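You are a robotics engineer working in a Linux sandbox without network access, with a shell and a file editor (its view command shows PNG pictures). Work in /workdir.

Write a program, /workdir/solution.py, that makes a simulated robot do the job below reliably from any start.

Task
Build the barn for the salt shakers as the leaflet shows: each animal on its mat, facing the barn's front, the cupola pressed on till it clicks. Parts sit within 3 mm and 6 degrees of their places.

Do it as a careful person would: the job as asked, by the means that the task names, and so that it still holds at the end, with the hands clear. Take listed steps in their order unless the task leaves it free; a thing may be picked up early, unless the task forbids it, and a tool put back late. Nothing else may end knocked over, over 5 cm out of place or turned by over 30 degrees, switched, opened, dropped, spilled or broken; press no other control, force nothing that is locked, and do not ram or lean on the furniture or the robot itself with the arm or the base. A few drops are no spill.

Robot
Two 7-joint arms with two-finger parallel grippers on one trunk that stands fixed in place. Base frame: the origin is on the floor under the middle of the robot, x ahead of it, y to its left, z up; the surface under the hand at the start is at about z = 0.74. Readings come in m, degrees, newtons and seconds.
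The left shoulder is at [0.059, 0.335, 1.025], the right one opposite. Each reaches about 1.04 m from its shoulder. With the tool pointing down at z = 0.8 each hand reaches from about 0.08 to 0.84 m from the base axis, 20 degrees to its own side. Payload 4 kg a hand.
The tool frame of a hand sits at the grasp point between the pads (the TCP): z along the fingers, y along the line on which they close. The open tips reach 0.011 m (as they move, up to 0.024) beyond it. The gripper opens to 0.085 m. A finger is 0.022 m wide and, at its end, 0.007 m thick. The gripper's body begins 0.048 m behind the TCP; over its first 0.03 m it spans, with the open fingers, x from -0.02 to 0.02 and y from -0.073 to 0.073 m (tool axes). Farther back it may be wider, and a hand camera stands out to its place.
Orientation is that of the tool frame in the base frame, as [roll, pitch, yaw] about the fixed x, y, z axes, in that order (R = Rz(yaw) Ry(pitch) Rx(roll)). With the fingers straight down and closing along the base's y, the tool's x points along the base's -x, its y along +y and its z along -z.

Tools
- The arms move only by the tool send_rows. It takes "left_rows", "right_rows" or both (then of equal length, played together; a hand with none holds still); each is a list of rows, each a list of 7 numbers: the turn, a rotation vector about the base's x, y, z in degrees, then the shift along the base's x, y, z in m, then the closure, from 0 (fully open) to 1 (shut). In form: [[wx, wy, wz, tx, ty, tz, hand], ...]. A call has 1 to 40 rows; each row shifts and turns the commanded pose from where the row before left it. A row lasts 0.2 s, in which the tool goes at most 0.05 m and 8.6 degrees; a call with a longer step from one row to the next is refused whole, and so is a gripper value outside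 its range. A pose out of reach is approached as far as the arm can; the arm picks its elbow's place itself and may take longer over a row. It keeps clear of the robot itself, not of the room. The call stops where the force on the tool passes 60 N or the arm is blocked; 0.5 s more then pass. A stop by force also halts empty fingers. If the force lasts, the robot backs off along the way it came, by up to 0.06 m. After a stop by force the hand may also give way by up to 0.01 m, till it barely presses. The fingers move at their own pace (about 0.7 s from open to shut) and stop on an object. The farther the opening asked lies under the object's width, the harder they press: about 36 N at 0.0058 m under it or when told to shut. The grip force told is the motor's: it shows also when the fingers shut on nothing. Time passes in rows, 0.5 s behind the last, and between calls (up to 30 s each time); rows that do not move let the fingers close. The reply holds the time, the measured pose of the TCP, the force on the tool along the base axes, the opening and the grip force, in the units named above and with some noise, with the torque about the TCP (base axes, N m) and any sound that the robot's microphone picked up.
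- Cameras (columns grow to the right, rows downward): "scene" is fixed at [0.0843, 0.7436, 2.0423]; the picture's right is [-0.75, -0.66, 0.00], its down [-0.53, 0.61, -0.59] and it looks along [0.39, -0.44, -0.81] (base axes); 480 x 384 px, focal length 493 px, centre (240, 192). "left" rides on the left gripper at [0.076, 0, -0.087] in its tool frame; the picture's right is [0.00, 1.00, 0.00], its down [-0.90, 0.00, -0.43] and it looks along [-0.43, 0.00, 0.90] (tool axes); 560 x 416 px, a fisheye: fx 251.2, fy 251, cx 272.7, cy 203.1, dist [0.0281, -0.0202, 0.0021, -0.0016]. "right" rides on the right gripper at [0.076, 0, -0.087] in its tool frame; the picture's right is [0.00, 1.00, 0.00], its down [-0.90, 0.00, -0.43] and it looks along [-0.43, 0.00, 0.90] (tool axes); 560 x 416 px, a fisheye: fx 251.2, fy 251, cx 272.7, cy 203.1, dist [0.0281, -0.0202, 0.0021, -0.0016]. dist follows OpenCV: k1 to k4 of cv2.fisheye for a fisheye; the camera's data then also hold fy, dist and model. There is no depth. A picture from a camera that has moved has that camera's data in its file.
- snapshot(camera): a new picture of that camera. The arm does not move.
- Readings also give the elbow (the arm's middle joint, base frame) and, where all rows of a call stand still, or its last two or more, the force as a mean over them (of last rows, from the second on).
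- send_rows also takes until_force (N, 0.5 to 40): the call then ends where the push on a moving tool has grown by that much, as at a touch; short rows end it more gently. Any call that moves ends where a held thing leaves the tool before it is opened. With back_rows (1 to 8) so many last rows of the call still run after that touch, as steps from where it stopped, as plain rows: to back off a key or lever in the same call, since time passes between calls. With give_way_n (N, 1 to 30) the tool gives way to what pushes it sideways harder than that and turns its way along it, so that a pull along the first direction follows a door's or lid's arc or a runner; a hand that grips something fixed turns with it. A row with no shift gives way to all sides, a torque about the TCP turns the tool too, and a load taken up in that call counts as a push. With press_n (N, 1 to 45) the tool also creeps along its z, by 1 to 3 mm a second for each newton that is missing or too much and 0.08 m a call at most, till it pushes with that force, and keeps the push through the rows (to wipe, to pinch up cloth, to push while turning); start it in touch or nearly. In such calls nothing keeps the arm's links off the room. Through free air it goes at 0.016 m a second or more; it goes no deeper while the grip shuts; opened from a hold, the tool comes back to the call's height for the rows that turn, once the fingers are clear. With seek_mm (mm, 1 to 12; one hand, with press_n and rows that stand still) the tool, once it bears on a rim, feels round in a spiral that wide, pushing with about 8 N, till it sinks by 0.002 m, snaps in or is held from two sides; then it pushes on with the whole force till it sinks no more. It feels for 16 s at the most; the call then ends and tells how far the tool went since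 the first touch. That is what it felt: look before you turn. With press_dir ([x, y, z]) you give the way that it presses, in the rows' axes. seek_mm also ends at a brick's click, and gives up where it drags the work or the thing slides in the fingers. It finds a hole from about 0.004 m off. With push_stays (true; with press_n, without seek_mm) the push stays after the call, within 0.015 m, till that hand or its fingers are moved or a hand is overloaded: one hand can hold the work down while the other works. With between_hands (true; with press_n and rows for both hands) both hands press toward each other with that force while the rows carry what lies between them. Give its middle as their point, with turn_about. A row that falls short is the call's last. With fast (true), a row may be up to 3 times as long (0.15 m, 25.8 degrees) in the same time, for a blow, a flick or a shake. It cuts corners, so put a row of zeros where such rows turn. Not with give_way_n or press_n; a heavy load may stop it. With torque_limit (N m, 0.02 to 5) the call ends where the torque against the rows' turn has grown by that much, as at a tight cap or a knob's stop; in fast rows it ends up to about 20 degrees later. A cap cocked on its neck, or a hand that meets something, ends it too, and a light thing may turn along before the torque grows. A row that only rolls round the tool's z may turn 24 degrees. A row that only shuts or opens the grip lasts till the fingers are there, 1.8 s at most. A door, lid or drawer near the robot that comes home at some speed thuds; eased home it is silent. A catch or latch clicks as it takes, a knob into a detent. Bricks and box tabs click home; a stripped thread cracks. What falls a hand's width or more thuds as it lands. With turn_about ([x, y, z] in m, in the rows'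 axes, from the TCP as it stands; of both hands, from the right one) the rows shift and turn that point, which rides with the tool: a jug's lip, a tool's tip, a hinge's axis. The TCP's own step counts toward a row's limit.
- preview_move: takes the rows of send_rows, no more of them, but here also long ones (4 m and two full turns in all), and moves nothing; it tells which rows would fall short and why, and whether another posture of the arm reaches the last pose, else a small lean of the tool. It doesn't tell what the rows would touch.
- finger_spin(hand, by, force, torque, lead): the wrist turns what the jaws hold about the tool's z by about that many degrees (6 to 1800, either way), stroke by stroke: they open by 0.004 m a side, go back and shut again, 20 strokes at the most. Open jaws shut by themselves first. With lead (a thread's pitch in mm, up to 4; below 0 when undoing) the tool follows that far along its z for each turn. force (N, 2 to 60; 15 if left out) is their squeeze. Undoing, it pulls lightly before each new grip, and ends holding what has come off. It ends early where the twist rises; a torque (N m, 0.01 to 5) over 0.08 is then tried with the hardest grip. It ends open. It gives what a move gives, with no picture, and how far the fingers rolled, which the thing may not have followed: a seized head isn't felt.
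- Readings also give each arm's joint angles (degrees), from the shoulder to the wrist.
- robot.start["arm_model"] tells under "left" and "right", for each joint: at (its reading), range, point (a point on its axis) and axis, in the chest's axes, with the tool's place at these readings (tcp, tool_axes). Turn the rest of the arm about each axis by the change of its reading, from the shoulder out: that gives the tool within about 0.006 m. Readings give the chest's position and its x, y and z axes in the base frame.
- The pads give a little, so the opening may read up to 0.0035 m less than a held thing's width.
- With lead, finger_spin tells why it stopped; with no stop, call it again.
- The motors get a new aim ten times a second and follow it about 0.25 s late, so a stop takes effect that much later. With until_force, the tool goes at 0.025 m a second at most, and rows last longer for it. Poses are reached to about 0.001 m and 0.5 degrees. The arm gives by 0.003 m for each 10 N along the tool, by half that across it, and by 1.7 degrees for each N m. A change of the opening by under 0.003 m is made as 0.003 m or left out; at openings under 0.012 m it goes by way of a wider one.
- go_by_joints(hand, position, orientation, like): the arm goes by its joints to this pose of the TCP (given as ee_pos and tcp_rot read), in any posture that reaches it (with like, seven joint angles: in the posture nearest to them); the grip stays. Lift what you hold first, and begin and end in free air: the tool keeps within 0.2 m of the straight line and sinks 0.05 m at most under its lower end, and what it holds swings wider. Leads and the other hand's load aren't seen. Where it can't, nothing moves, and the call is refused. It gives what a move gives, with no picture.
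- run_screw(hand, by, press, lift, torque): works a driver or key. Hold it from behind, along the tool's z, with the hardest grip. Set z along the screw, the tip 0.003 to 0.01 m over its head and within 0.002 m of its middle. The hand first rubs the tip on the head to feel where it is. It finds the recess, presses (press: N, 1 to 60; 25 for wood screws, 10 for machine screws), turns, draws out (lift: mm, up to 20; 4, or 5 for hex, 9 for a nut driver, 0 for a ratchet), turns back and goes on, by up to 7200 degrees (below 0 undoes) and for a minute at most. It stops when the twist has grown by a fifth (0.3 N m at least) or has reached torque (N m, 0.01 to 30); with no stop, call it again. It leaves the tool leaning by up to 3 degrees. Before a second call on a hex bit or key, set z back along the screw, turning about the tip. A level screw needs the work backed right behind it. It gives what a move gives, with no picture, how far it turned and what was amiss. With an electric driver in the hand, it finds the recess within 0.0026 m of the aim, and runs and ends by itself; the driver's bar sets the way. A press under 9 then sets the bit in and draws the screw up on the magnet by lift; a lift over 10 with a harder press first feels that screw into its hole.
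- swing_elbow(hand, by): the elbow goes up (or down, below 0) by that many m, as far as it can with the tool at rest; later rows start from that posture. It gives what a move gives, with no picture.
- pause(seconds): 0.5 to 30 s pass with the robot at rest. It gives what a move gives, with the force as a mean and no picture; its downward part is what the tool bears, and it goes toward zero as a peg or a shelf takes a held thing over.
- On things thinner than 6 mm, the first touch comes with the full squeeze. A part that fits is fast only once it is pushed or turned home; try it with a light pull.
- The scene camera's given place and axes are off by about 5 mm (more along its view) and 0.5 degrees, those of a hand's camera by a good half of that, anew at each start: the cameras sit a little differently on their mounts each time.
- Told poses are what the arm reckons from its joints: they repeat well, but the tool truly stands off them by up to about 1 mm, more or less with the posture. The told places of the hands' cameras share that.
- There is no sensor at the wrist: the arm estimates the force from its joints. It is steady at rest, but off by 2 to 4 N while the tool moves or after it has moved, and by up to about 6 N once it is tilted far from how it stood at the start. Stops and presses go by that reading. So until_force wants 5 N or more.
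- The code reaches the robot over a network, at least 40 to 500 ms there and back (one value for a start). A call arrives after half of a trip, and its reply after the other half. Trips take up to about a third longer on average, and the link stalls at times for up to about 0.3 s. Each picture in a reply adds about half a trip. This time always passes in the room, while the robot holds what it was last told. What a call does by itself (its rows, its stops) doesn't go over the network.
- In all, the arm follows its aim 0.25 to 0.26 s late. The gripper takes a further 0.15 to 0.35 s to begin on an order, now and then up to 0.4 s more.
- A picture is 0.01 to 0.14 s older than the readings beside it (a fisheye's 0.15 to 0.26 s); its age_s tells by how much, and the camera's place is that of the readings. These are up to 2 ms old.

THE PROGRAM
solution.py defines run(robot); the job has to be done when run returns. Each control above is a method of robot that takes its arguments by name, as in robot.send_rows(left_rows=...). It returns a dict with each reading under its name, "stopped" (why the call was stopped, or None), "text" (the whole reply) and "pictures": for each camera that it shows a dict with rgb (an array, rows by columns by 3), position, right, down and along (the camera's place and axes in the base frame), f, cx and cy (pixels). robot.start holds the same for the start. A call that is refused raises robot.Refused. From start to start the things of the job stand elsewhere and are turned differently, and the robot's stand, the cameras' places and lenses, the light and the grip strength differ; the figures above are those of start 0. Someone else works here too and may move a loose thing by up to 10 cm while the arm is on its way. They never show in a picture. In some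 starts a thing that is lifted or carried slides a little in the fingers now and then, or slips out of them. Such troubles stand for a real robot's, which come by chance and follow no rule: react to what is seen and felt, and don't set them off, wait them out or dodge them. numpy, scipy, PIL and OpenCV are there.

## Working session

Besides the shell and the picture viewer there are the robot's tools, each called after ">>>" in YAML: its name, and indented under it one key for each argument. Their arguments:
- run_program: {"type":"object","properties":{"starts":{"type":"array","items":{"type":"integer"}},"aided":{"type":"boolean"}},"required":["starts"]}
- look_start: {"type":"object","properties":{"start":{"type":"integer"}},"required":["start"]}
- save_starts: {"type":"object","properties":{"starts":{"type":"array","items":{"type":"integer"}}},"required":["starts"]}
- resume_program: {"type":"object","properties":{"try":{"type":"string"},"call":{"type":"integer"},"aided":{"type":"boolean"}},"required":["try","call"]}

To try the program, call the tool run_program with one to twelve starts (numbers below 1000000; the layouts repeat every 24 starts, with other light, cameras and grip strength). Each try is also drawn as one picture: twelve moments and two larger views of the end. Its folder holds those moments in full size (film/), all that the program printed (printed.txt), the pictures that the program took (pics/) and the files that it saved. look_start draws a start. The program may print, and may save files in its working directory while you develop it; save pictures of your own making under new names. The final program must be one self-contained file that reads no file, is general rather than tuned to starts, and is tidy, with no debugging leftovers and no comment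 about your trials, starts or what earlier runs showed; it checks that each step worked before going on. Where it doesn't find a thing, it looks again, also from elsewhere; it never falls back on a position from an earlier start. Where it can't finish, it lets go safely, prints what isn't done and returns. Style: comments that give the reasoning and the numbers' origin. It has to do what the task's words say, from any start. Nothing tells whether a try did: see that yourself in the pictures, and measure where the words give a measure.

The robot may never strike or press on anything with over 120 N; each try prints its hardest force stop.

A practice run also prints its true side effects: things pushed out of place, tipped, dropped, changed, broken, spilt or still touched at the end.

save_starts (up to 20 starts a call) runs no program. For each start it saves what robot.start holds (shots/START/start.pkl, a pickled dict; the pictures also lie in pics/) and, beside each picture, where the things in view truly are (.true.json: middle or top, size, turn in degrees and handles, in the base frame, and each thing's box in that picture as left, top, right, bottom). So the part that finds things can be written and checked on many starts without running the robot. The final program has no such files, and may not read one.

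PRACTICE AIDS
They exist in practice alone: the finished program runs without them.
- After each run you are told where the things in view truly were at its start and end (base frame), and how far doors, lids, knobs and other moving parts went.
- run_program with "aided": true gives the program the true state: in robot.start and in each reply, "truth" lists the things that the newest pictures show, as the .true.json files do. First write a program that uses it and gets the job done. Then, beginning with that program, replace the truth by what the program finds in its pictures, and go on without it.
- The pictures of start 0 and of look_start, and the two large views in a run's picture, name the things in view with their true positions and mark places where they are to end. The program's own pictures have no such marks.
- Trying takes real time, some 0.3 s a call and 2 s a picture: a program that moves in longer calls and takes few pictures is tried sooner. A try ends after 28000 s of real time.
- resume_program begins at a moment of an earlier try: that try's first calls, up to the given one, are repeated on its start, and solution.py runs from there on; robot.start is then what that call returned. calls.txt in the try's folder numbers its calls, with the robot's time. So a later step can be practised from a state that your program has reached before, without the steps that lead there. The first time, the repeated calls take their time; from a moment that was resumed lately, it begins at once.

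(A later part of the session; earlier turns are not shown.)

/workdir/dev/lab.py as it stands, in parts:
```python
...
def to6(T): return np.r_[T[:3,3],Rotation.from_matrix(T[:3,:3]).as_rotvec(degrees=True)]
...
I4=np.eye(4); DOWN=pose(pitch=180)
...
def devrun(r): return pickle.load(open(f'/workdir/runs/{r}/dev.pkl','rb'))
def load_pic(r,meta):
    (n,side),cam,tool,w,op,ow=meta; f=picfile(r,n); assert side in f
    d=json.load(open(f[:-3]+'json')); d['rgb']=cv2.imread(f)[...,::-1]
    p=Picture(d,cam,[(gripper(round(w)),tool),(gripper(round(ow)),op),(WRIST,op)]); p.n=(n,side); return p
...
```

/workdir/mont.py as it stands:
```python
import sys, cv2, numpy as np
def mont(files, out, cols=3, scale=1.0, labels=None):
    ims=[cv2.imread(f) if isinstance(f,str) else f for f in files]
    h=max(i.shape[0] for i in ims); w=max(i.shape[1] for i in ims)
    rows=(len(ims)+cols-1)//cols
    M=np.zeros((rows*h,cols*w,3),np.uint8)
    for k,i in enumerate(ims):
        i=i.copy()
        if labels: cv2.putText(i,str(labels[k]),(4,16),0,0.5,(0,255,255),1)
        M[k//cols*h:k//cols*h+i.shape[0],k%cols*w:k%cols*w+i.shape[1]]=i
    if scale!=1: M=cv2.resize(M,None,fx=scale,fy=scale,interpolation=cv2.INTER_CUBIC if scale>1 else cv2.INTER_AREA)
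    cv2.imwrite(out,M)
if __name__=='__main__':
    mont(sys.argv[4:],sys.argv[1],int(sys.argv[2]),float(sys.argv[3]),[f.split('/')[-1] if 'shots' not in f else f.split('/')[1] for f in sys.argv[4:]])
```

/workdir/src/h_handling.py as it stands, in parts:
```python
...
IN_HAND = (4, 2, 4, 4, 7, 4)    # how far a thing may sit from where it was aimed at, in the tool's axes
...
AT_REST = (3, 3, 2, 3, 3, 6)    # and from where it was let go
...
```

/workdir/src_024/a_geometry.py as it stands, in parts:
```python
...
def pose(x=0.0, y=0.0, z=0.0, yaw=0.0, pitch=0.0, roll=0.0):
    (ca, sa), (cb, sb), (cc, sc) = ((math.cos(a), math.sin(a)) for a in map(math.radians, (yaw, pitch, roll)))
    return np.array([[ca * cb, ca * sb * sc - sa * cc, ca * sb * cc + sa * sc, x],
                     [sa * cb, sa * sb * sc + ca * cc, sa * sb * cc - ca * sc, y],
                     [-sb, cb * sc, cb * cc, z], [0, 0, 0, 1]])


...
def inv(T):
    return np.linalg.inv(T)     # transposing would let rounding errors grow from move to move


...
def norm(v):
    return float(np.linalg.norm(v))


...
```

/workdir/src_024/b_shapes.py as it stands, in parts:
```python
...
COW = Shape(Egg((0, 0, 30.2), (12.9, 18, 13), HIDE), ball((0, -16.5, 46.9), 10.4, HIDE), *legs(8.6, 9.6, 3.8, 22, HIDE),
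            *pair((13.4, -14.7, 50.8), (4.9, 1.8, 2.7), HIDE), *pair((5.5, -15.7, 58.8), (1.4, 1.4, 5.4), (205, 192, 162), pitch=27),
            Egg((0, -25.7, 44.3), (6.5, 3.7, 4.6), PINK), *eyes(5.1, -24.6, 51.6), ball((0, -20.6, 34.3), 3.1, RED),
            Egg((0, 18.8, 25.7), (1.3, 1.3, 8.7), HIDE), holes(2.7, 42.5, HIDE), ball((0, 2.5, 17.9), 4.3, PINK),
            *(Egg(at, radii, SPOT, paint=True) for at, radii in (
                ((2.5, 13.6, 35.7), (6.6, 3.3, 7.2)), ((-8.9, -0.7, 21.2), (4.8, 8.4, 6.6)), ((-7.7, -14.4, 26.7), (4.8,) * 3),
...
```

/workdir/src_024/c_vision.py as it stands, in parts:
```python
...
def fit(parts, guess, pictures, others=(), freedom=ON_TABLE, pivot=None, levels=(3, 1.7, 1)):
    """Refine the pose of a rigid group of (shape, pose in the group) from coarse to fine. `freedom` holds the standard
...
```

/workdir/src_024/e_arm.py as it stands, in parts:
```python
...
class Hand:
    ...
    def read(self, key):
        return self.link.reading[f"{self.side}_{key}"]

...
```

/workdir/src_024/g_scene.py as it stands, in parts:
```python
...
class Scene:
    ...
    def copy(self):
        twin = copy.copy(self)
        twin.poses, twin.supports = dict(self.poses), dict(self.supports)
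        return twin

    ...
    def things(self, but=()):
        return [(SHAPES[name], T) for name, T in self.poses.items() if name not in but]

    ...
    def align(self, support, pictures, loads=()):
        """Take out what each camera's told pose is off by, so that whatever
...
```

```bash
cd /workdir; ls runs/024_start80 runs/024_start80/film; ls runs/024_start80/pics | head -5; ls runs/024_start80/pics | wc -l; head -5 runs/024_start80/calls.txt
```

```text
runs/024_start80:
calls.txt
film
film.png
pics
printed.txt
solution.py

runs/024_start80/film:
00_0s.png
01_42s.png
02_117s.png
03_149s.png
04_226s.png
05_328s.png
06_462s.png
07_641s.png
08_886s.png
09_1039s.png
10_1218s.png
11_1410s.png
000_left.json
000_left.png
000_right.json
000_right.png
000_scene.json
316
1 1.0 s send_rows
2 1.9 s send_rows
3 13.3 s go_by_joints
4 18.4 s go_by_joints
5 23.3 s send_rows
```

View /workdir/runs/024_start80/film.png

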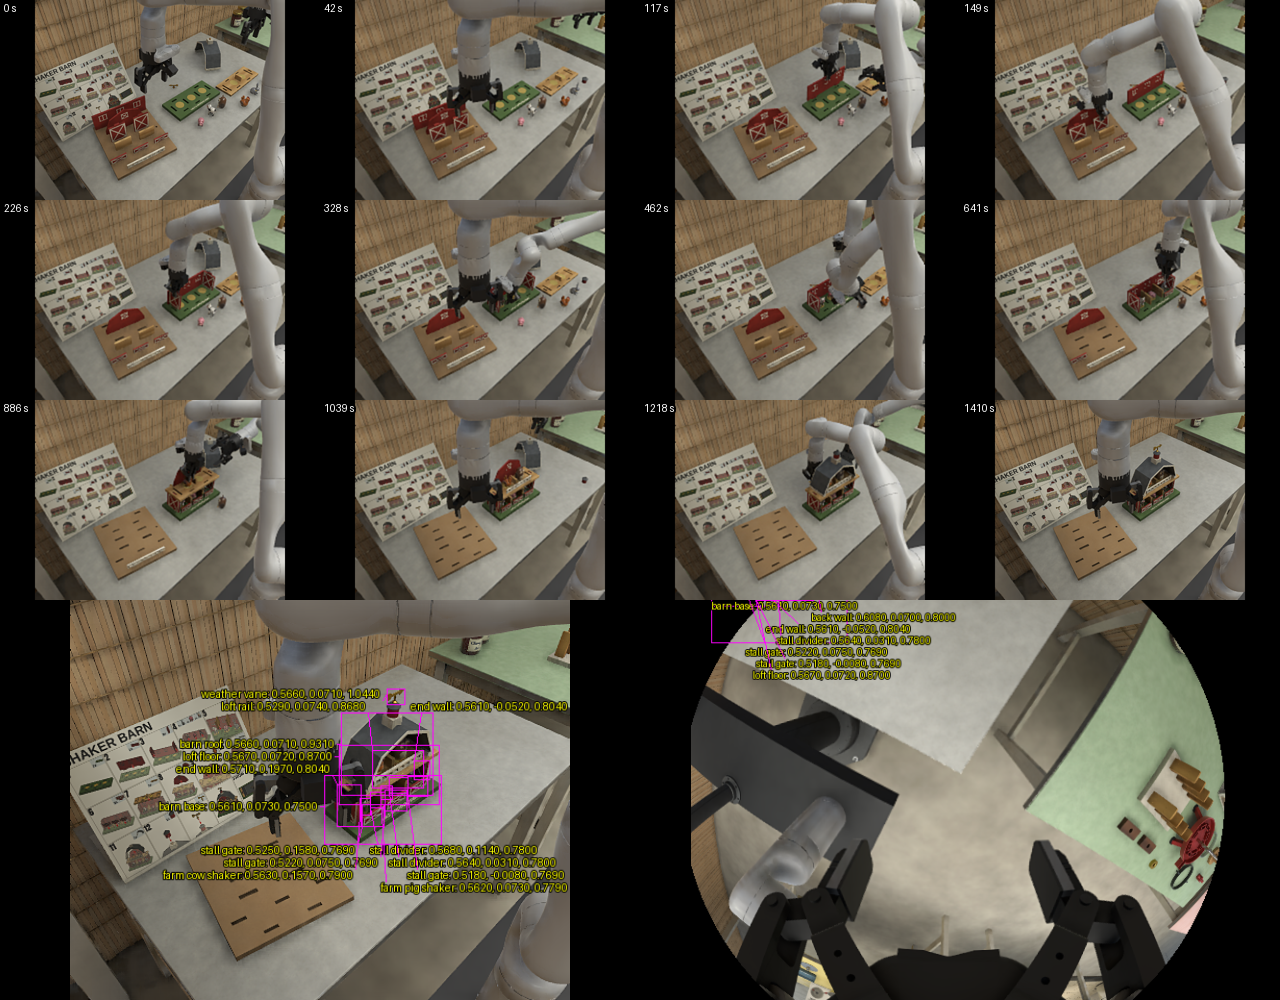

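```bash
cd /workdir; cat dev/lab.py | head -90; cat dev/overlay.py; grep -c "cow is not quite" runs/02[02]_*/log.txt | grep -v ":0"; diff <(grep -A6 "^COW" src_022/b_shapes.py) <(grep -A6 "^COW" src/b_shapes.py)
```

```text
"dev helpers on top of the src pieces"
import glob,pickle,json,sys,time,os
os.environ.setdefault('OMP_NUM_THREADS','1'); os.environ.setdefault('OPENBLAS_NUM_THREADS','1')
sys.path.insert(0,'/workdir')
for _f in sorted(glob.glob('/workdir/src/*.py')): exec(compile(open(_f).read(),_f,'exec'))
from mont import mont
np.set_printoptions(precision=2,suppress=True,linewidth=200)
def told_cam(c):
    R=np.array([c['right'],c['down'],c['along']]).T; U,_,V=np.linalg.svd(R)
    return frame(np.array(c['position'])*1000,U@V)
def d6(d): return frame(d[:3],spin(np.array(d[3:6],float)))
def to6(T): return np.r_[T[:3,3],Rotation.from_matrix(T[:3,:3]).as_rotvec(degrees=True)]
def survey_pics(n): return pickle.load(open(glob.glob(f'/workdir/runs/00[89]_start{n}/shots.pkl')[0],'rb'))
def shots(r): return pickle.load(open(f'/workdir/runs/{r}/shots.pkl','rb'))
def xyy(T): return np.array([*T[:3,3],heading(T)])
def view_of(pic,target,half,n):
    o=pic.camera[:3,3]; d=norm(target-o); p=2*half/d/n
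    return View(aimed(o,np.array(target,float)),p,-p*(n-1)/2,-p*(n-1)/2,n,n)
def outline(view,things):
    col,near,own=draw(view,things)
    l=np.log(col+10); e=np.zeros(near.shape,bool)
    e[:,1:]|=(np.abs(l[:,1:]-l[:,:-1]).max(2)>0.07)|(np.abs(near[:,1:]-near[:,:-1])>0.02*near[:,1:]); e[1:]|=(np.abs(l[1:]-l[:-1]).max(2)>0.07)|(np.abs(near[1:]-near[:-1])>0.02*near[1:])
    return e,col
def overlay(pic,things,target,half,n=300,gamma=0.8,view=None,both=False,alpha=0.6):
    v=view or view_of(pic,target,half,n); rgb,_=v.take(pic); im=np.clip(255*(np.maximum(rgb,0)/255)**gamma,0,255)
    e,col=outline(v,things+pic.riders); raw=im.copy(); im[e]=im[e]*(1-alpha)+alpha*np.array([0,255,255])
    if both: im=np.vstack([raw,np.clip(255*(col/255)**gamma,0,255),im]) if both==2 else np.vstack([raw,im])
    return np.uint8(im[...,::-1])
def shape_fit(build,p0,sig,views,iters=6,times=2,verbose=True,step=None,blur=1.15,freeze=None):
    """build(p,k) -> (things, others, picture) for view k. views: list of View. sig: prior sd per parameter"""
    p=np.array(p0,float); sig=np.array(sig,float); free=np.flatnonzero(sig)
    step=np.minimum(sig*0.3,np.where(sig>=8,2.0,0.3)) if step is None else np.array(step,float)
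    def rend(p,k,full=False):
        th,ot,pic,v=build(p,k,views[k]); col,near,own=draw(v.finer(times),th+ot)
        e=edges(cv2.resize(col,(v.width,v.height),interpolation=cv2.INTER_AREA),blur)
        if not full: return e
        own=cv2.resize(own,(v.width,v.height),interpolation=cv2.INTER_NEAREST_EXACT); near=cv2.resize(near,(v.width,v.height),interpolation=cv2.INTER_NEAREST_EXACT)
        mine=(own>=0)&(own<len(th)); rgb,inside=v.take(pic); sp=cv2.dilate(near*mine,np.ones((7,7),np.uint8))
        return e,edges(rgb,0.8),(sp>0)&~grown(~inside|((near*~mine>1.04*sp)&(sp>0)),3)
    for it in range(iters):
        H=np.zeros((len(free),)*2); g=np.zeros(len(free)); S=np.zeros(3)
        for k in range(len(views)):
            e,s,m=rend(p,k,True); B=lambda a:cv2.GaussianBlur(a,(0,0),2.5)
            es,ee,ss=B((e*s).sum(2)),B((e*e).sum(2)),B((s*s).sum(2))
            gain=np.clip(es/(ee+0.02),0,1.3); w=1/(0.1+np.maximum(ss-gain*es,0)); m&=ee>0.05
            gw=(gain*np.sqrt(w))[m][:,None]; r=((s-gain[...,None]*e)[m]*np.sqrt(w[m])[:,None]).ravel()
            S+=[(e*s)[m].sum(),(e*e)[m].sum(),(s*s)[m].sum()]
            J=np.zeros((len(free),len(r)),np.float32)
            for j,i in enumerate(free):
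                if freeze and freeze(i,k): continue
                a=p.copy(); a[i]+=step[i]; b=p.copy(); b[i]-=step[i]
                J[j]=((rend(a,k)-rend(b,k))[m]*gw).ravel()/(2*step[i])
            H+=J@J.T; g+=J@r
        H=H/60+np.diag(1/sig[free]**2); g=g/60-(p-p0)[free]/sig[free]**2
        d=np.linalg.solve(H,g); d=np.clip(d*1.2,-4*step[free],4*step[free]); p[free]+=d
        if verbose: print(it,'score %.3f'%(S[0]/np.sqrt(S[1]*S[2])),'max step %.2f'%np.abs(d/step[free]).max(),flush=True)
    sd=np.zeros(len(p)); sd[free]=np.sqrt(np.diag(np.linalg.inv(H)))
    return p,sd
I4=np.eye(4); DOWN=pose(pitch=180)
CAL=pickle.load(open('/workdir/dev/calib.pkl','rb'))
CAL[(15,'right')]=np.load('/workdir/dev/c15r.npy')[:6]
def mk(c,n,blur=0.8):
    T=told_cam(c); w=c.get('width',0.0852)*1000; w=OPEN if w>84 else round(w)
    return Picture(c,T@d6(CAL[(n,c['hand'])]),[(gripper(w),T@inv(MOUNT))],blur)
def truth(S):
    o={}
    for c in S:
        for t in c.get('truth') or []:
            if t not in o.setdefault(t['name'],[]): o[t['name']].append(t)
    return o
def tpose(t,z): return pose(t['centre'][0]*1000,t['centre'][1]*1000,z,t['yaw'])
import re
class Snip:
    "source with «value» or «value|sd» marks; the snippet must set PARTS=[(shape,pose)..]"
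    def __init__(s,src):
        s.bits=re.split('«(.*?)»',src); m=[b.split('|') for b in s.bits[1::2]]
        s.p=np.array([float(a[0]) for a in m]); s.sig=np.array([float(a[1]) if len(a)>1 else 2. for a in m]); s.cache={}
    def text(s,p,nd=None,marks=False):
        b=list(s.bits)
        f=lambda v:repr(float(v)) if nd is None else ('%g'%(round(v,nd)+0))
        b[1::2]=[('«%s|%g»'%(f(v),g) if marks else f(v)) for v,g in zip(p,s.sig)]
        return ''.join(b)
    def make(s,p=None):
        p=s.p if p is None else p; k=p.tobytes()
        if k not in s.cache:
            if len(s.cache)>400: s.cache.clear()
            env=dict(globals()); exec(s.text(p),env); s.cache[k]=env['PARTS']
        return s.cache[k]
def snip_fit(sn,pics,poses,views,others=None,iters=4,times=2,blur=1.1):
    def build(p,k,v): return [(s,poses[k]@q) for s,q in sn.make(p)],(others[k] if others else [])+pics[k].riders,pics[k],v


# ---- development overlay ----
import pickle, base64, traceback, time as _time
np.set_printoptions(precision=1, suppress=True, linewidth=250)
_D = dict(n=0, t=0.0, truth={}, events=[], ckpt={}, f=None, b=None, pres=[])
def _log(*a):
    print('%4d %6.1f' % (_D['n'], _D['t']), *a, file=_D['f'], flush=True)
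def _six(T): return np.r_[T[:3, 3], Rotation.from_matrix(T[:3, :3]).as_rotvec(degrees=True)]
def _xyy(T): return np.array([*T[:3, 3], heading(T)])
class _Spy:
    def __init__(s, r): s._r = r; s.start = r.start; s.Refused = r.Refused
    def __getattr__(s, k):
        f = getattr(s._r, k)
        def g(**a):
            try: r = f(**a)
            except s._r.Refused as e: _D['n'] += 1; _log('REFUSED', k, e); raise
            _D['n'] += 1; _D['t'] = r.get('time', _D['t'])
            for t in r.get('truth') or []: _D['truth'].setdefault(t['name'], []).append((_D['n'], np.array(t['centre']) * 1000, t.get('yaw')))
            if k == 'snapshot': r['pictures'][a['camera']]['n'] = (_D['n'], a['camera']); return r
            h = 'left' if 'left_rows' in a or a.get('hand') == 'left' else 'right'
            extra = [l for l in r['text'].splitlines() if not l.startswith(('left_', 'right_', 'time', 'chest')) and l.strip() and 'joints allow' not in l]
            _log('   .', h[0], k if k != 'send_rows' else len(a[h + '_rows']), {x: y for x, y in a.items() if x in ('until_force', 'press_n', 'seek_mm')} or '', np.array(r[h + '_ee_pos']) * 1000,
                 'F', np.array(r[h + '_ft_force']), 'w%.1f' % (r[h + '_width'] * 1000), 'q', np.round(r[h + '_joint angles']).astype(int), ' | '.join(extra)[:300])
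            return r
        return g
def _wrap(cls, name, after=None, before=None):
    old = getattr(cls, name)
    def new(self, *a, **k):
        c = before(self, *a, **k) if before else None
        try: r = old(self, *a, **k)
        except Setback as e: _log('!!', name, e); raise
        if after: after(self, r, c, *a, **k)
        return r
    setattr(cls, name, new)
_presence = presence
def presence(*a, **k):
    p = _presence(*a, **k); _D['pres'].append(p); return p
_hp = Hand.picture
def _picture(self, shot=None):
    shot = shot or self.snapshot(); p = _hp(self, shot); p.n = shot[0].get('n'); o = _D['b'].other(self)
    p.meta = (p.n, p.camera, shot[1], self.width, o.pose, o.width); return p
Hand.picture = _picture
def _event(kind, name, T, pictures, **more):
    b = _D['b']; _D['events'].append(dict(kind=kind, name=name, T=T, n=_D['n'], pics=[p.meta for p in pictures], poses=dict(b.scene.poses), supports=dict(b.scene.supports), loads=[(h.load, h.pose @ h.held) for h in b.hands if h.load], **more))
def _refit(s, r, T0, name, pictures, *a, **k):
    _log('refit', name, r, 'p%.2f' % _D['pres'][-1], 'moved', _xyy(inv(T0) @ s.poses[name]), 'at', _xyy(s.poses[name])); _event('refit', name, T0, pictures)
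_wrap(Scene, 'refit', _refit, lambda s, name, *a, **k: s.poses[name])
_wrap(Scene, 'shows', lambda s, r, c, name, *a: _log('shows', name, r, 'p%.2f' % _D['pres'][-1]))
def _search(s, r, c, name, pictures, *a):
    _log('search', name, a[-1:], 'p%.2f' % r[0], None if r[1] is None else (_xyy(r[1]), r[1][2, :3]), 'cpu %.0f' % (_time.process_time() - c)); _event('search', name, r[1], pictures)
for _m in ('search', 'search_fallen'): _wrap(Scene, _m, _search, lambda *a: _time.process_time())
_wrap(Scene, 'take_stock', None, lambda s, name, pictures, reach: _event('stock', name, s.poses[name], pictures))
def _guess(s, name, guesses, pictures):
    T = next((h.pose @ h.held for h in s.hands if h.load == name), guesses[0]); _event('guess', name, T, pictures); return T
def _measure(s, r, c, name, guesses, pictures, support, *a):
    r = r[1]
    rel = _six(inv(s.scene.poses['base'] @ STEPS[name].places[0]) @ r) if support else ''
    _log('measure', name, 'views', [p.n[0] for p in pictures], 'p%.2f' % _D['pres'][-1], 'shift', _six(inv(c) @ r), 'rel', rel); _event('measure', name, r, pictures)
_wrap(Looker, 'measure', _measure, lambda s, name, guesses, pictures, *a: _guess(s, name, guesses, pictures))
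_wrap(Handler, 'lower', lambda s, r, c, h, tool, *a: _log('lower', r, 'above %.1f' % (h.pose - tool)[2, 3]))
def _grip(s, name, where, hand, grasp, way):
    _log('GRIP', name, hand.side, 'tip', apply(grasp.tool, (0, 0, tip_reach(grasp.width))), 'w %.1f' % grasp.width, 'lean %.0f' % angle((where() @ grasp.tool)[:3, 2], (0, 0, -1)), 'open %.0f margin %.1f' % way[:2])
_wrap(Handler, 'grip', None, _grip)
_wrap(Handler, 'plan', lambda s, r, c, name, goals, **k: _log('plan', name, r and ('%.1f' % r.cost, r.hand.side, r.then and r.meeting[:3, 3]), k or '', 'cpu %.0f' % (_time.process_time() - c)), lambda *a, **k: _time.process_time())
_wrap(Handler, 'recover', None, lambda s, e: (_log('!!!!! RECOVER', s.job, e), _checkpoint(s, 'recover', e)))
def _state(b):
    hands = [{k: tuple(v) if k == 'grasp' and v else v for k, v in h.__dict__.items() if k not in ('link', 'arm')} for h in b.hands]
    return dict(scene=b.scene.__dict__, hands=hands, own={k: v for k, v in b.__dict__.items() if k not in ('link', 'hands', 'scene', 'errand') and not callable(v)}, clicks=b.link.clicks)
def _save():
    pickle.dump({k: _D[k] for k in ('truth', 'events', 'ckpt')}, open('dev.pkl', 'wb'))
def _checkpoint(s, key, e=None):
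    st = _state(s)
    if isinstance(e, Missing): st['missing'] = (e.name, e.last)
    _D['ckpt'].setdefault((_D['n'], key), pickle.dumps(st)); _save()
def _job(title):
    def before(s, *a):
        key = a[0] if a else title
        if not (a and key in s.scene.poses and s.in_place(key)):
            if key == _STOP: raise SystemExit
            _checkpoint(s, key); _log('=====', key)
    return before
_DROPS = None
_send = Hand.send
def _dropping(self, path, **o):
    if self.load and _D.get('drop') is not None and 'press_n' not in o and not _D['b'].other(self).load:
        d = np.cumsum([apart(A, B)[0] for A, B in zip([self.aim, *path], path)])
        if d[-1] > _D['drop']:
            k = int(np.argmax(d > _D['drop'])); _D['drop'] = None; _log('DROP', self.load, 'at', (path[k] @ self.held)[:3, 3])
            if k > 30: _send(self, path[:k - 10]); path, k = path[k - 10:], 10
            part = (path + [path[-1]] * 3)[:k + 3]; wide = max(0, 1 - (self.width + 12) / OPEN)
            rows = [[*turn_between(A, B), *(B[:3, 3] - A[:3, 3]) / 1000, 1 if i < k else wide] for i, (A, B) in enumerate(zip([self.aim, *part], part))]
            for r in (rows, [[0] * 6 + [1]]): self.link.call('send_rows', **{self.side + '_rows': np.array(r, float).tolist()})
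            self.aim = self.pose; self.check_load(part); raise Setback('drop failed')
        _D['drop'] -= d[-1]
    return _send(self, path, **o)
Hand.send = _dropping
def _arm_drop(s, r, c, name, *a):
    _D['drop'] = None
    if _DROPS and name not in _D['seen'] and _D['rng'].random() < _DROPS.get(name, _DROPS.get('*', 0)): _D['drop'] = _D['rng'].uniform(10, 320)
    _D['seen'].add(name)
_wrap(Handler, 'take', _arm_drop)
_RESUME = None
_STOP = None
_TEST = None
def run(robot):
    _D['f'] = open('log.txt', 'w'); t0 = _time.process_time()
    b = _D['b'] = Builder(_Spy(robot)); _D['seen'] = set(); _D['rng'] = np.random.default_rng(int(sum(p['rgb'].sum() for p in robot.start.get('pictures', {}).values())))
    for m in ('lay_base', 'fit_in', 'click_on'): _wrap(Builder, m, None, _job(m))
    if _RESUME:
        (n, key), blob = pickle.loads(base64.b64decode(_RESUME)); st = pickle.loads(blob); _D['n'] = n
        b.scene.__dict__.update(st['scene']); b.__dict__.update(st['own']); b.link.clicks = st['clicks']
        for h, d in zip(b.hands, st['hands']): h.__dict__.update(d); h.grasp = h.grasp and Grasp(*h.grasp)
        if 'left_ee_pos' not in robot.start: b.link.call('pause', seconds=0.5)
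        if 'missing' in st:
            def first():
                del b.assemble; raise Missing(st['missing'][0], 'resumed', st['missing'][1])
            b.assemble = first
    if _TEST: exec(_TEST, globals() | dict(b=b))
    try: b.build()
    except SystemExit: pass
    except Exception: print(traceback.format_exc()[-600:]); _log(traceback.format_exc())
    _save(); print('calls', _D['n'], 't %.0f' % _D['t'], 'cpu %.0f' % (_time.process_time() - t0))
runs/020_start48/log.txt:2
runs/022_start45/log.txt:2
runs/022_start56/log.txt:2
1c1
< COW = Shape(Egg((0, 0, 30.2), (12.9, 18, 13), HIDE), ball((0, -16.5, 46.9), 10.4, HIDE), *legs(8.6, 9.6, 3.8, 22, (140, 135, 120)),
---
> COW = Shape(Egg((0, 0, 30.2), (12.9, 18, 13), HIDE), ball((0, -16.5, 46.9), 10.4, HIDE), *legs(8.6, 9.6, 3.8, 22, HIDE),
4,7c4,7
<             Egg((0, 18.8, 25.7), (1.3, 1.3, 8.7), (140, 135, 120)), holes(2.7, 42.5, HIDE),
<             *(Egg(at, radii, SPOT, paint=True) for at, radii in (((2.2, 13.5, 36.9), (6.3, 3.5, 7)), ((-9.6, 8.1, 25.4), (3.5,) * 3),
<                                                                  ((-7.9, -12.4, 24.4), (6,) * 3), ((9.1, -11.1, 35.3), (6,) * 3))))
< PIG = Shape(Egg((0, 0, 22.8), (15, 18.4, 13.8), PINK), Egg((0, -16.1, 25.8), (10.4, 9.3, 10.8), PINK),
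---
>             Egg((0, 18.8, 25.7), (1.3, 1.3, 8.7), HIDE), holes(2.7, 42.5, HIDE), ball((0, 2.5, 17.9), 4.3, PINK),
>             *(Egg(at, radii, SPOT, paint=True) for at, radii in (
>                 ((2.5, 13.6, 35.7), (6.6, 3.3, 7.2)), ((-8.9, -0.7, 21.2), (4.8, 8.4, 6.6)), ((-7.7, -14.4, 26.7), (4.8,) * 3),
>                 ((7.7, -12.5, 33.7), (8.1,) * 3), ((5.8, 10.8, 8.1), (5.7, 5.3, 10.7)), ((-8.3, 8.7, 10.6), (5.4, 4.8, 12.8)))))
```

```bash
cd /workdir; sed -n 90,200p dev/lab.py | grep -n "def " ; sed -n '/^def devrun/,$p' dev/lab.py; grep -h "measure cow\|cow is not" runs/022_start45/log.txt runs/022_start56/log.txt runs/022_start49/log.txt | cut -c1-200; grep -n "" runs/024_start91/calls.txt | sed -n 30,75p | tr '\n' ';'
```

```text
1:    def build(p,k,v): return [(s,poses[k]@q) for s,q in sn.make(p)],(others[k] if others else [])+pics[k].riders,pics[k],v
3:def auto_view(pic,parts,T,c=1): return Match(pic,[(s,T@q) for s,q in parts],[],c).view
4:def colours(pics,things_k,views):
14:def model_fit(name,pics,T0,rounds=2,freedom=(30,30,1,.5,.5,30),iters=2,times=1,others=None,joint=False,show=None):
27:def pix_ray(p,u,v):
31:def triang(obs):
35:def planar(p,T,w,h,res=0.25,step=10):
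43:def layout(n):
50:def topmap(o,res=4,extra=()):
57:def mosaic(pics,res=4,z=740):
66:def devrun(r): return pickle.load(open(f'/workdir/runs/{r}/dev.pkl','rb'))
67:def load_pic(r,meta):
71:def event(r,kind,name,k=0):
76:def picfile(r,n):
80:def run_fit(src,names,runs,kinds=('measure',),maxpics=16,rounds=2,iters=2,freedom=(2,2,2,1.5,1.5,1.5),pick=None):
95:def ev(r,n,kind,k=0):
99:def pairs(P,things,c,half=50,n=210,gain=1.3):
105:def builder(r,key,k=0):
def devrun(r): return pickle.load(open(f'/workdir/runs/{r}/dev.pkl','rb'))
def load_pic(r,meta):
    (n,side),cam,tool,w,op,ow=meta; f=picfile(r,n); assert side in f
    d=json.load(open(f[:-3]+'json')); d['rgb']=cv2.imread(f)[...,::-1]
    p=Picture(d,cam,[(gripper(round(w)),tool),(gripper(round(ow)),op),(WRIST,op)]); p.n=(n,side); return p
def event(r,kind,name,k=0):
    e=[e for e in devrun(r)['events'] if e['kind']==kind and e['name']==name][k]
    sc=Scene(); sc.poses,sc.supports=e['poses'],e['supports']
    return e,sc,[load_pic(r,m) for m in e['pics']]

def picfile(r,n):
    calls=[int(l.split()[0]) for l in open(f'/workdir/runs/{r}/calls.txt') if 'snapshot' in l]
    fs=sorted((f for f in glob.glob(f'/workdir/runs/{r}/pics/*.png') if '/000_' not in f),key=lambda f:int(os.path.basename(f).split('_')[0]))
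    return dict(zip(calls[::-1],fs[::-1]))[n]
def run_fit(src,names,runs,kinds=('measure',),maxpics=16,rounds=2,iters=2,freedom=(2,2,2,1.5,1.5,1.5),pick=None):
    "refit a shape's parameters on the pictures of measure events"
    sn=Snip(src); pics=[];poses=[];others=[]
    for r in runs:
        for e in devrun(r)['events']:
            if e['kind'] in kinds and e['name'] in names and (pick is None or pick(e)):
                sc=Scene(); sc.poses,sc.supports=e['poses'],e['supports']
                for m in e['pics']: pics.append(load_pic(r,m)); poses.append(e['T']); others.append(sc.things([e['name']]))
    idx=np.linspace(0,len(pics)-1,min(maxpics,len(pics))).round().astype(int); pics,poses,others=([a[i] for i in idx] for a in (pics,poses,others))
    for _ in range(rounds):
        poses=[fit(sn.make(),T,[p],o,freedom=freedom,levels=(3,1.7,1)).pose for p,T,o in zip(pics,poses,others)]
        views=[auto_view(p,sn.make(),T) for p,T in zip(pics,poses)]
        sd=snip_fit(sn,pics,poses,views,others=others,iters=iters,times=1)
    print(sn.text(sn.p,1)); print(sd)
    return sn,pics,poses,others
def ev(r,n,kind,k=0):
    e=[e for e in devrun(r)['events'] if e['n']==n and e['kind']==kind][k]
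    sc=Scene(); sc.poses,sc.supports=e['poses'],e['supports']
    return e,sc,[load_pic(r,m) for m in e['pics']]
def pairs(P,things,c,half=50,n=210,gain=1.3):
    ims=[]
    for p in P:
        f=n/2/half*norm(c-p.camera[:3,3]); v=View(aimed(p.camera[:3,3],c),1/f,-n/2/f,-n/2/f,n,n)
        ims.append(np.vstack([v.take(p)[0]*gain,draw(v,things+p.riders)[0]]))
    return np.uint8(np.clip(np.hstack(ims)[...,::-1],0,255))
def builder(r,key,k=0):
    "a Builder in the state of a checkpoint, without a robot"
    c=devrun(r)['ckpt']; st=pickle.loads([v for kk,v in c.items() if kk[1]==key][k])
    class R: start={f'{s}_{k}':v for s in('left','right') for k,v in {'ee_pos':[.4,.4,1.1],'tcp_rot':[180,0,180],'width':.085,'joint angles':[0]*7}.items()}
    b=Builder(R); b.scene.__dict__.update(st['scene']); b.__dict__.update(st['own'])
    for h,d in zip(b.hands,st['hands']): h.__dict__.update(d); h.grasp=h.grasp and Grasp(*h.grasp)
    return b
 137  347.3 measure cow views [137, 136] p0.62 shift [ 1.2 -0.5 -0.5 -0.3 -2.5  0.9] rel [ 0.4 -0.1 25.3 -0.1 -2.3  1. ]
 144  359.7 measure cow views [144, 143] p0.77 shift [-1.1 -0.1  0.4 -0.2 -1.4  0.7] rel [-1.9  0.4  0.5  0.  -1.4  0.8]
 144  359.7 !! fit_in the cow is not quite in its place
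 144  359.7 !!!!! RECOVER cow the cow is not quite in its place
 159  398.9 measure cow views [159, 158] p0.62 shift [ 1.8  0.4 -0.   1.8 -2.8  1.4] rel [ 2.  -1.2 26.3  1.7 -2.7  1.2]
 166  411.4 measure cow views [166, 165] p0.78 shift [-1.3 -1.2 -0.1 -0.2 -0.9  4.1] rel [-1.3 -1.9  0.8 -0.1 -0.9  4. ]
 322  790.2 measure cow views [319, 322] p0.76 shift [ 0.   0.2 -0.1  0.1  1.  -0. ] rel [-2.  -1.7  0.7 -0.1  0.1  3.8]
  97  285.0 measure cow views [97, 96] p0.67 shift [-0.9  0.3  0.  -0.3  1.4 -1. ] rel [-1.3 -1.1 25.9 -0.   1.4 -0.9]
 105  299.7 measure cow views [105, 104] p0.77 shift [ 1.2 -0.8  0.2 -0.7  0.8 -0.6] rel [ 1.8 -2.   0.9 -0.4  0.9 -0.5]
 105  299.7 !! fit_in the cow is not quite in its place
 105  299.7 !!!!! RECOVER cow the cow is not quite in its place
 120  342.1 measure cow views [120, 119] p0.62 shift [-0.  -0.  -0.3  0.7 -2.2  1.9] rel [ 1.1 -0.  26.3  0.6 -2.3  1.9]
 127  355.8 measure cow views [127, 126] p0.68 shift [-0.5 -0.3 -0.2 -0.5 -0.9 -0.3] rel [ 0.4 -1.1  0.7 -0.7 -1.1 -0.4]
 278  756.0 measure cow views [274, 278] p0.74 shift [-0.4  1.6 -0.4  0.6  0.4 -0.8] rel [ 0.5 -0.4  0.2 -0.1 -0.7 -1.2]
  31  110.2 measure cow views [31, 30] p0.46 shift [ 2.8 -0.8 -1.5 -1.  -3.7  2.1] rel 
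 179  503.0 measure cow views [179, 178] p0.59 shift [ 2.3 -2.4  0.  -2.1 -4.4  5.8] rel [ 1.5 -3.6 27.  -2.3 -4.3  5.9]
 182  509.9 measure cow views [182, 181] p0.62 shift [-0.1  0.3  0.7  0.8 -0.9  1.5] rel [-0.1 -0.2 27.9  0.7 -1.3  1.9]
 189  524.0 measure cow views [189, 188] p0.70 shift [-1.4  0.4 -0.7 -0.6 -0.1  1.6] rel [-0.8 -0.1  0.3 -0.5 -0.6  1.6]
 376 1030.8 measure cow views [374, 376] p0.75 shift [ 0.4  0.3 -0.2  0.1  0.   0.1] rel [-0.8 -0.   0.  -0.4 -0.6  1.6]
30:30 112.4 s send_rows;31:31 112.7 s snapshot;32:32 113.2 s snapshot;33:33 116.6 s send_rows;34:34 119.8 s send_rows;35:35 121.5 s send_rows;36:36 124.5 s send_rows;37:37 125.2 s snapshot;38:38 125.8 s snapshot;39:39 131.7 s send_rows;40:40 139.0 s send_rows;41:41 140.7 s send_rows;42:42 141.0 s snapshot;43:43 142.9 s send_rows;44:44 146.7 s send_rows;45:45 147.0 s snapshot;46:46 148.9 s send_rows;47:47 151.3 s send_rows;48:48 152.4 s send_rows;49:49 154.2 s send_rows;50:50 156.1 s send_rows;51:51 161.8 s send_rows;52:52 166.4 s send_rows;53:53 173.0 s send_rows;54:54 174.6 s send_rows;55:55 175.0 s snapshot;56:56 175.5 s snapshot;57:57 178.2 s pause;58:58 184.4 s send_rows;59:59 186.9 s send_rows;60:60 189.0 s send_rows;61:61 195.5 s send_rows;62:62 197.2 s send_rows;63:63 197.5 s snapshot;64:64 198.1 s snapshot;65:65 200.7 s pause;66:66 207.0 s send_rows;67:67 209.4 s send_rows;68:68 211.5 s send_rows;69:69 218.0 s send_rows;70:70 218.3 s snapshot;71:71 218.9 s snapshot;72:72 221.5 s pause;73:73 227.8 s send_rows;74:74 230.2 s send_rows;75:75 232.3 s send_rows;
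```

```bash
cd /workdir; cat > t.py <<'E'
exec(open('dev/lab.py').read())
env=dict(globals()); exec(open('src_022/b_shapes.py').read(),env); OLD=env['COW']
res={'held':[], 'rest':[]}
for r in sorted(glob.glob('runs/022_*'))+sorted(glob.glob('runs/020_*')):
    r=r[5:]
    es=[e for e in devrun(r)['events'] if e['kind']=='measure' and e['name']=='cow']
    for e in es:
        sc=Scene(); sc.poses,sc.supports=e['poses'],e['supports']
        if 'back wall' not in sc.supports or sc.supports['back wall']!='base' or 'right divider' in sc.supports and sc.supports['right divider']=='base': continue
        P=[load_pic(r,m) for m in e['pics']]
        held=bool(e['loads']); T=e['T']; ot=sc.things(['cow'])
        try:
            sc2=sc.copy(); sc2.poses.pop('cow',None); sc2.supports.pop('cow',None); sc2.align('base',P,[(COW,T)])
        except Exception as x: print(x)
        fr=IN_HAND if held else AT_REST
        a,b=(fit([(S,I4)],T,P,ot,fr,levels=(3,1.7,1,1)) for S in (OLD,COW))
        mid=pose(*COW.middle)
        d=to6(inv(a.pose@mid)@b.pose@mid); res['held' if held else 'rest'].append(np.r_[d,a.score,b.score])
for k,v in res.items():
    v=np.array(v); print(k,len(v)); print(v.mean(0)); print(v.std(0))
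E
time python t.py
```

```text
held 30
[-0.15 -0.22  0.12 -0.36 -0.06 -0.17  0.46  0.44]
[0.15 0.17 0.2  0.36 0.31 0.3  0.04 0.07]
rest 27
[-0.05 -0.14  0.03 -0.27 -0.01  0.13  0.69  0.69]
[0.03 0.05 0.03 0.13 0.17 0.16 0.04 0.04]
real	0m31.517s
user	0m30.826s
sys	0m0.300s
```

```bash
cd /workdir; cat > t.py <<'E'
import glob,re,numpy as np
np.set_printoptions(precision=1,suppress=True,linewidth=200)
for name in ('cow','hen'):
  print(name)
  rows=[]
  for f in sorted(glob.glob('runs/02[023]_*/log.txt'))+sorted(glob.glob('runs/019_*/log.txt')):
    cur=None
    for l in open(f):
        if ' GRIP %s '%name in l: cur=dict(g=l.split('GRIP')[1].strip(),m=[])
        elif cur and ' measure %s '%name in l and 'rel [' in l:
            a=[np.array(x.split(),float) for x in re.findall(r'(?:shift|rel) \[(.*?)\]',l)]
            if a[1][2]>10: cur['m'].append(a[0])
            elif cur['m']:
                print(f[5:16],cur['g'].split(' lean')[0][4:],cur['g'].split('lean')[1][:3],len(cur['m']),sum(cur['m']),'->',a[1][[0,1,5]], cur.get('l')); cur=None
        elif cur and ' lower ' in l: cur['l']=l.split('above')[1].strip()
E
python t.py | cut -c1-150 | head -48
```

```text
cow
020_start44 right tip [  0.  -16.4  41.6] w 23.7  18 1 [ 0.3 -0.2  0.2  2.6  0.   2.3] -> [-0.1  0.3 -1.7] -0.6
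020_start45 right tip [  0.  -16.4  41.6] w 23.7  18 1 [ 0.8 -0.1 -0.2  0.  -1.1  0.2] -> [-1.  -0.4  0.4] -0.0
020_start46 left tip [ -0.  -16.4  41.6] w 23.7  18 1 [ 0.5 -0.9  0.3  0.2 -0.1  0.6] -> [ 0.3 -0.2 -0.6] 0.1
020_start47 right tip [  0.  -16.4  41.6] w 23.7  18 1 [ 1.2 -0.8 -0.5 -0.5 -0.8  0.6] -> [-0.  -1.   0.2] -0.1
020_start48 right tip [  0.  -16.4  41.6] w 23.7  18 1 [ 1.7 -0.6 -0.1  1.2 -1.4  1.2] -> [-1.2 -1.6  0. ] -0.2
020_start48 right tip [  0.  -16.4  41.6] w 23.7  18 1 [ 0.5 -0.3  0.2  0.9 -0.8  0.9] -> [-0.2 -0.3 -0. ] 0.8
020_start50 right tip [  0.  -16.4  41.6] w 23.7  18 1 [ 0.1 -0.8  0.   2.1  0.4  0.9] -> [ 0.3 -0.4 -2.6] -0.4
020_start51 left tip [ -0.  -16.4  41.6] w 23.7  18 1 [-0.9 -0.8 -0.5  0.6  0.6 -0.8] -> [ 0.1 -0.4 -1.1] -0.6
020_start53 right tip [  1.3 -16.4  41.8] w 23.7  23 2 [-30.5  -0.7   3.6  -0.2  32.   10.1] -> [ 0.1 -0.9 -1.3] 0.0
020_start54 right tip [  0.  -16.4  41.6] w 23.7  18 1 [ 0.8 -0.3 -0.1  1.8 -0.2  1. ] -> [ 0.2 -1.7 -0.9] -0.5
020_start58 left tip [ -0.  -16.4  41.6] w 23.7  18 1 [-0.5 -0.4 -0.2  0.8  0.1 -1.1] -> [ 0.3 -1.1 -0.5] -0.4
020_start60 right tip [  0.  -16.4  41.6] w 23.7  18 1 [ 0.1 -1.3 -0.8 -0.2  0.2  0.5] -> [-0.8 -1.5 -0.2] -0.2
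020_start65 right tip [  0.  -16.4  41.6] w 23.7  18 1 [ 0.7  0.1  0.8  2.7 -1.   2.7] -> [-0.4 -0.7 -0.9] 0.2
022_start44 right tip [  0.  -16.4  41.6] w 23.7  18 1 [ 0.1 -0.5  0.1  0.5 -0.1  1.9] -> [-0.7 -0.9  0.8] 0.2
022_start45 right tip [  0.  -16.4  41.6] w 23.7  18 1 [ 1.2 -0.5 -0.5 -0.3 -2.5  0.9] -> [-1.9  0.4  0.8] -0.1
022_start45 right tip [  0.  -16.4  41.6] w 23.7  18 1 [ 1.8  0.4  0.   1.8 -2.8  1.4] -> [-1.3 -1.9  4. ] 0.9
022_start49 right tip [  0.  -16.4  41.6] w 23.7  18 2 [ 2.2 -2.1  0.7 -1.3 -5.3  7.3] -> [-0.8 -0.1  1.6] 0.9
022_start50 left tip [ -0.  -16.4  41.6] w 23.7  18 1 [-0.6 -0.9 -0.5  0.   0.7  0.6] -> [ 1.  -1.3 -1.1] 0.4
022_start55 right tip [  0.  -16.4  41.6] w 23.7  18 1 [ 0.9 -0.8  0.3  1.1 -1.3  1.3] -> [ 0.  -0.8  0.3] 0.2
022_start56 left tip [ -1.3 -16.4  41.8] w 23.7  23 1 [-0.9  0.3  0.  -0.3  1.4 -1. ] -> [ 1.8 -2.  -0.5] 0.6
022_start56 right tip [  0.  -16.4  41.6] w 23.7  18 1 [ 0.   0.  -0.3  0.7 -2.2  1.9] -> [ 0.4 -1.1 -0.4] 1.0
022_start59 right tip [  0.  -16.4  41.6] w 23.7  18 1 [ 0.4 -0.6 -0.6 -0.3 -1.3  0.8] -> [-0.4 -0.5  1.2] -0.1
022_start61 right tip [  0.  -16.4  41.6] w 23.7  18 2 [ 1.5 -2.9 -0.4 -1.2 -3.5  4.1] -> [ 0.  -0.9 -1.5] 0.1
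022_start62 right tip [ -1.3 -16.4  41.8] w 23.7  23 1 [-0.7  0.   0.2  0.7  0.7 -0.1] -> [-0.   0.2 -0.9] 0.2
022_start64 left tip [ -1.3 -16.4  41.8] w 23.7  23 1 [-1.7 -2.3 -0.5 -1.1  1.3 -1.5] -> [ 0.5  1.  -1.8] -0.4
022_start66 right tip [  0.  -16.4  41.6] w 23.7  18 1 [ 0.  -1.7  0.4  0.4 -0.3  0.6] -> [ 0.1  0.4 -0.6] 0.5
022_start67 right tip [  0.  -16.4  41.6] w 23.7  18 1 [ 1.4 -0.8  0.4  0.7 -1.7  2.4] -> [-0.9 -0.9 -2.3] 0.5
023_start68 right tip [  0.  -16.4  41.6] w 23.7  18 1 [ 1.1 -0.8  0.4  1.5 -1.5  1.1] -> [-0.6 -1.1  1.6] 0.7
023_start69 right tip [  0.  -16.4  41.6] w 23.7  18 1 [ 0.4  0.6 -0.7  0.2  0.  -0.1] -> [-0.3 -0.8 -0.4] -0.2
023_start70 left tip [ -0.  -16.4  41.6] w 23.7  18 1 [-0.7 -0.4  0.3  0.5  0.2  0.1] -> [ 0.1 -0.9  0.3] -0.1
023_start71 right tip [  0.  -16.4  41.6] w 23.7  18 1 [ 1.  -1.1 -0.1 -0.5 -2.1  0.4] -> [-0.9  0.5 -1. ] 0.4
023_start74 right tip [  0.  -16.4  41.6] w 23.7  18 1 [ 0.  -0.8 -0.6  0.2  0.   2.1] -> [ 1.3 -0.2 -1.7] -0.6
023_start75 left tip [ -0.  -16.4  41.6] w 23.7  18 1 [ 0.1 -1.8 -0.1 -0.9  1.1 -2.8] -> [ 0.8 -0.7 -0.1] -0.2Traceback (most recent call last):
  File "/workdir/t.py", line 15, in <module>
    elif cur and ' lower ' in l: cur['l']=l.split('above')[1].strip()
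                                          ~~~~~~~~~~~~~~~~^^^
IndexError: list index out of range
```

```bash
cd /workdir; cat > t.py <<'E'
import glob,re,numpy as np
np.set_printoptions(precision=2,suppress=True,linewidth=200)
for name in ('cow','pig','rabbit','hen','owl','vane'):
  rows=[]
  for f in sorted(glob.glob('runs/02[023]_*/log.txt'))+sorted(glob.glob('runs/019_*/log.txt')):
    cur=None
    for l in open(f):
        if ' GRIP %s '%name in l: cur=dict(g=l.split('GRIP')[1].strip(),m=[])
        elif cur and ' measure %s '%name in l and 'rel [' in l:
            a=[np.array(x.split(),float) for x in re.findall(r'(?:shift|rel) \[(.*?)\]',l)]
            if a[1][2]>10: cur['m'].append(a[0])
            elif cur['m']:
                rows.append(np.r_[len(cur['m']),sum(cur['m']),a[1][[0,1,5]]]); cur=None
  R=np.array(rows); R=R[(np.abs(R[:,7:9]).max(1)<6)]; small=(R[:,0]==1)&(np.linalg.norm(R[:,1:4],axis=1)<2.5)
  print(name,len(R),small.sum(),'final mean',R[:,7:].mean(0),'sd',R[:,7:].std(0),'max r %.1f'%np.hypot(R[:,7],R[:,8]).max())
  S=R[small]
  for i,j,n in ((1,7,'x'),(2,8,'y'),(6,9,'yaw')):
    p=np.polyfit(S[:,i],S[:,j],1); print('   ',n,'corr mean %.2f sd %.2f'%(S[:,i].mean(),S[:,i].std()),'slope %.2f icpt %.2f'%tuple(p),'rms now %.2f  half %.2f none %.2f'%tuple(np.sqrt(((S[:,j]+k*S[:,i])**2).mean()) for k in (0,.5,1)))
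E
python t.py
```

```text
cow 40 36 final mean [-0.08 -0.72 -0.33] sd [0.74 0.69 1.26] max r 2.7
    x corr mean 0.33 sd 0.75 slope -0.65 icpt 0.14 rms now 0.77  half 0.61 none 0.69
    y corr mean -0.58 sd 0.58 slope -0.37 icpt -0.98 rms now 1.01  half 1.23 none 1.53
    yaw corr mean 0.72 sd 1.08 slope 0.07 icpt -0.33 rms now 1.27  half 1.38 none 1.75
pig 36 35 final mean [-0.1   0.23  0.44] sd [0.64 0.7  0.8 ] max r 1.7
    x corr mean 0.19 sd 0.69 slope 0.18 icpt -0.15 rms now 0.65  half 0.78 none 1.03
    y corr mean -0.08 sd 0.69 slope 0.02 icpt 0.26 rms now 0.74  half 0.81 none 1.00
    yaw corr mean 0.01 sd 0.58 slope 0.57 icpt 0.44 rms now 0.92  half 1.07 none 1.26
rabbit 39 35 final mean [-0.02  0.24  0.36] sd [0.7  0.65 0.89] max r 1.8
    x corr mean -0.12 sd 0.63 slope -0.08 icpt -0.00 rms now 0.69  half 0.73 none 0.90
    y corr mean -1.00 sd 0.72 slope -0.20 icpt 0.08 rms now 0.72  half 0.72 none 1.13
    yaw corr mean -0.16 sd 0.76 slope 0.10 icpt 0.42 rms now 0.91  half 0.98 none 1.19
hen 34 27 final mean [ 0.34 -0.38 -0.03] sd [0.7  0.64 1.12] max r 2.3
    x corr mean -0.36 sd 0.58 slope 0.02 icpt 0.44 rms now 0.81  half 0.79 none 0.91
    y corr mean -0.08 sd 0.85 slope -0.23 icpt -0.33 rms now 0.70  half 0.73 none 0.97
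    yaw corr mean 0.04 sd 1.16 slope 0.26 icpt 0.02 rms now 1.03  half 1.33 none 1.77
owl 32 27 final mean [ 0.09  0.12 -0.22] sd [0.6  0.76 0.61] max r 1.8
    x corr mean 0.18 sd 0.78 slope -0.04 icpt 0.12 rms now 0.63  half 0.74 none 1.02
    y corr mean 0.01 sd 0.59 slope -0.23 icpt 0.12 rms now 0.81  half 0.81 none 0.92
    yaw corr mean 0.13 sd 0.56 slope -0.36 icpt -0.21 rms now 0.69  half 0.64 none 0.72
vane 25 21 final mean [ 0.25  0.25 -0.22] sd [0.37 0.33 0.76] max r 1.1
    x corr mean 0.18 sd 0.67 slope 0.08 icpt 0.27 rms now 0.44  half 0.63 none 0.92
    y corr mean -0.20 sd 0.59 slope 0.30 icpt 0.31 rms now 0.41  half 0.57 none 0.81
    yaw corr mean 0.33 sd 0.94 slope -0.05 icpt -0.22 rms now 0.84  half 0.91 none 1.21
```

```bash
cd /workdir; ls runs/024_start91/pics | grep png | tr '\n' ' ' | cut -c1-900; grep -c snapshot runs/024_start91/calls.txt; python - <<'E'
import cv2,glob,numpy as np,os
fs=sorted((f for f in glob.glob('runs/024_start91/pics/*.png') if '/000_' not in f),key=lambda f:int(os.path.basename(f).split('_')[0]))
ims=[cv2.imread(f)[60:416,100:460] for f in fs[13:21]]
print([os.path.basename(f) for f in fs[13:21]])
cv2.imwrite('v/a.png',np.vstack([np.hstack(ims[:4]),np.hstack(ims[4:8])]))
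E
```

```text
000_left.png 000_right.png 000_scene.png 009_left.png 011_left.png 015_left.png 020_right.png 022_right.png 025_right.png 028_right.png 032_right.png 043_left.png 044_right.png 050_left.png 051_right.png 057_left.png 061_left.png 073_right.png 074_left.png 084_right.png 085_left.png 092_right.png 093_left.png 102_right.png 103_left.png 111_right.png 112_left.png 118_right.png 119_left.png 123_left.png 126_left.png 137_right.png 138_left.png 146_right.png 147_left.png 155_right.png 156_left.png 164_right.png 165_left.png 173_right.png 174_left.png 182_right.png 183_left.png 197_left.png 199_left.png 203_right.png 206_left.png 209_left.png 222_right.png 223_left.png 229_right.png 230_left.png 237_right.png 238_left.png 
51
['061_left.png', '073_right.png', '074_left.png', '084_right.png', '085_left.png', '092_right.png', '093_left.png', '102_right.png']
```

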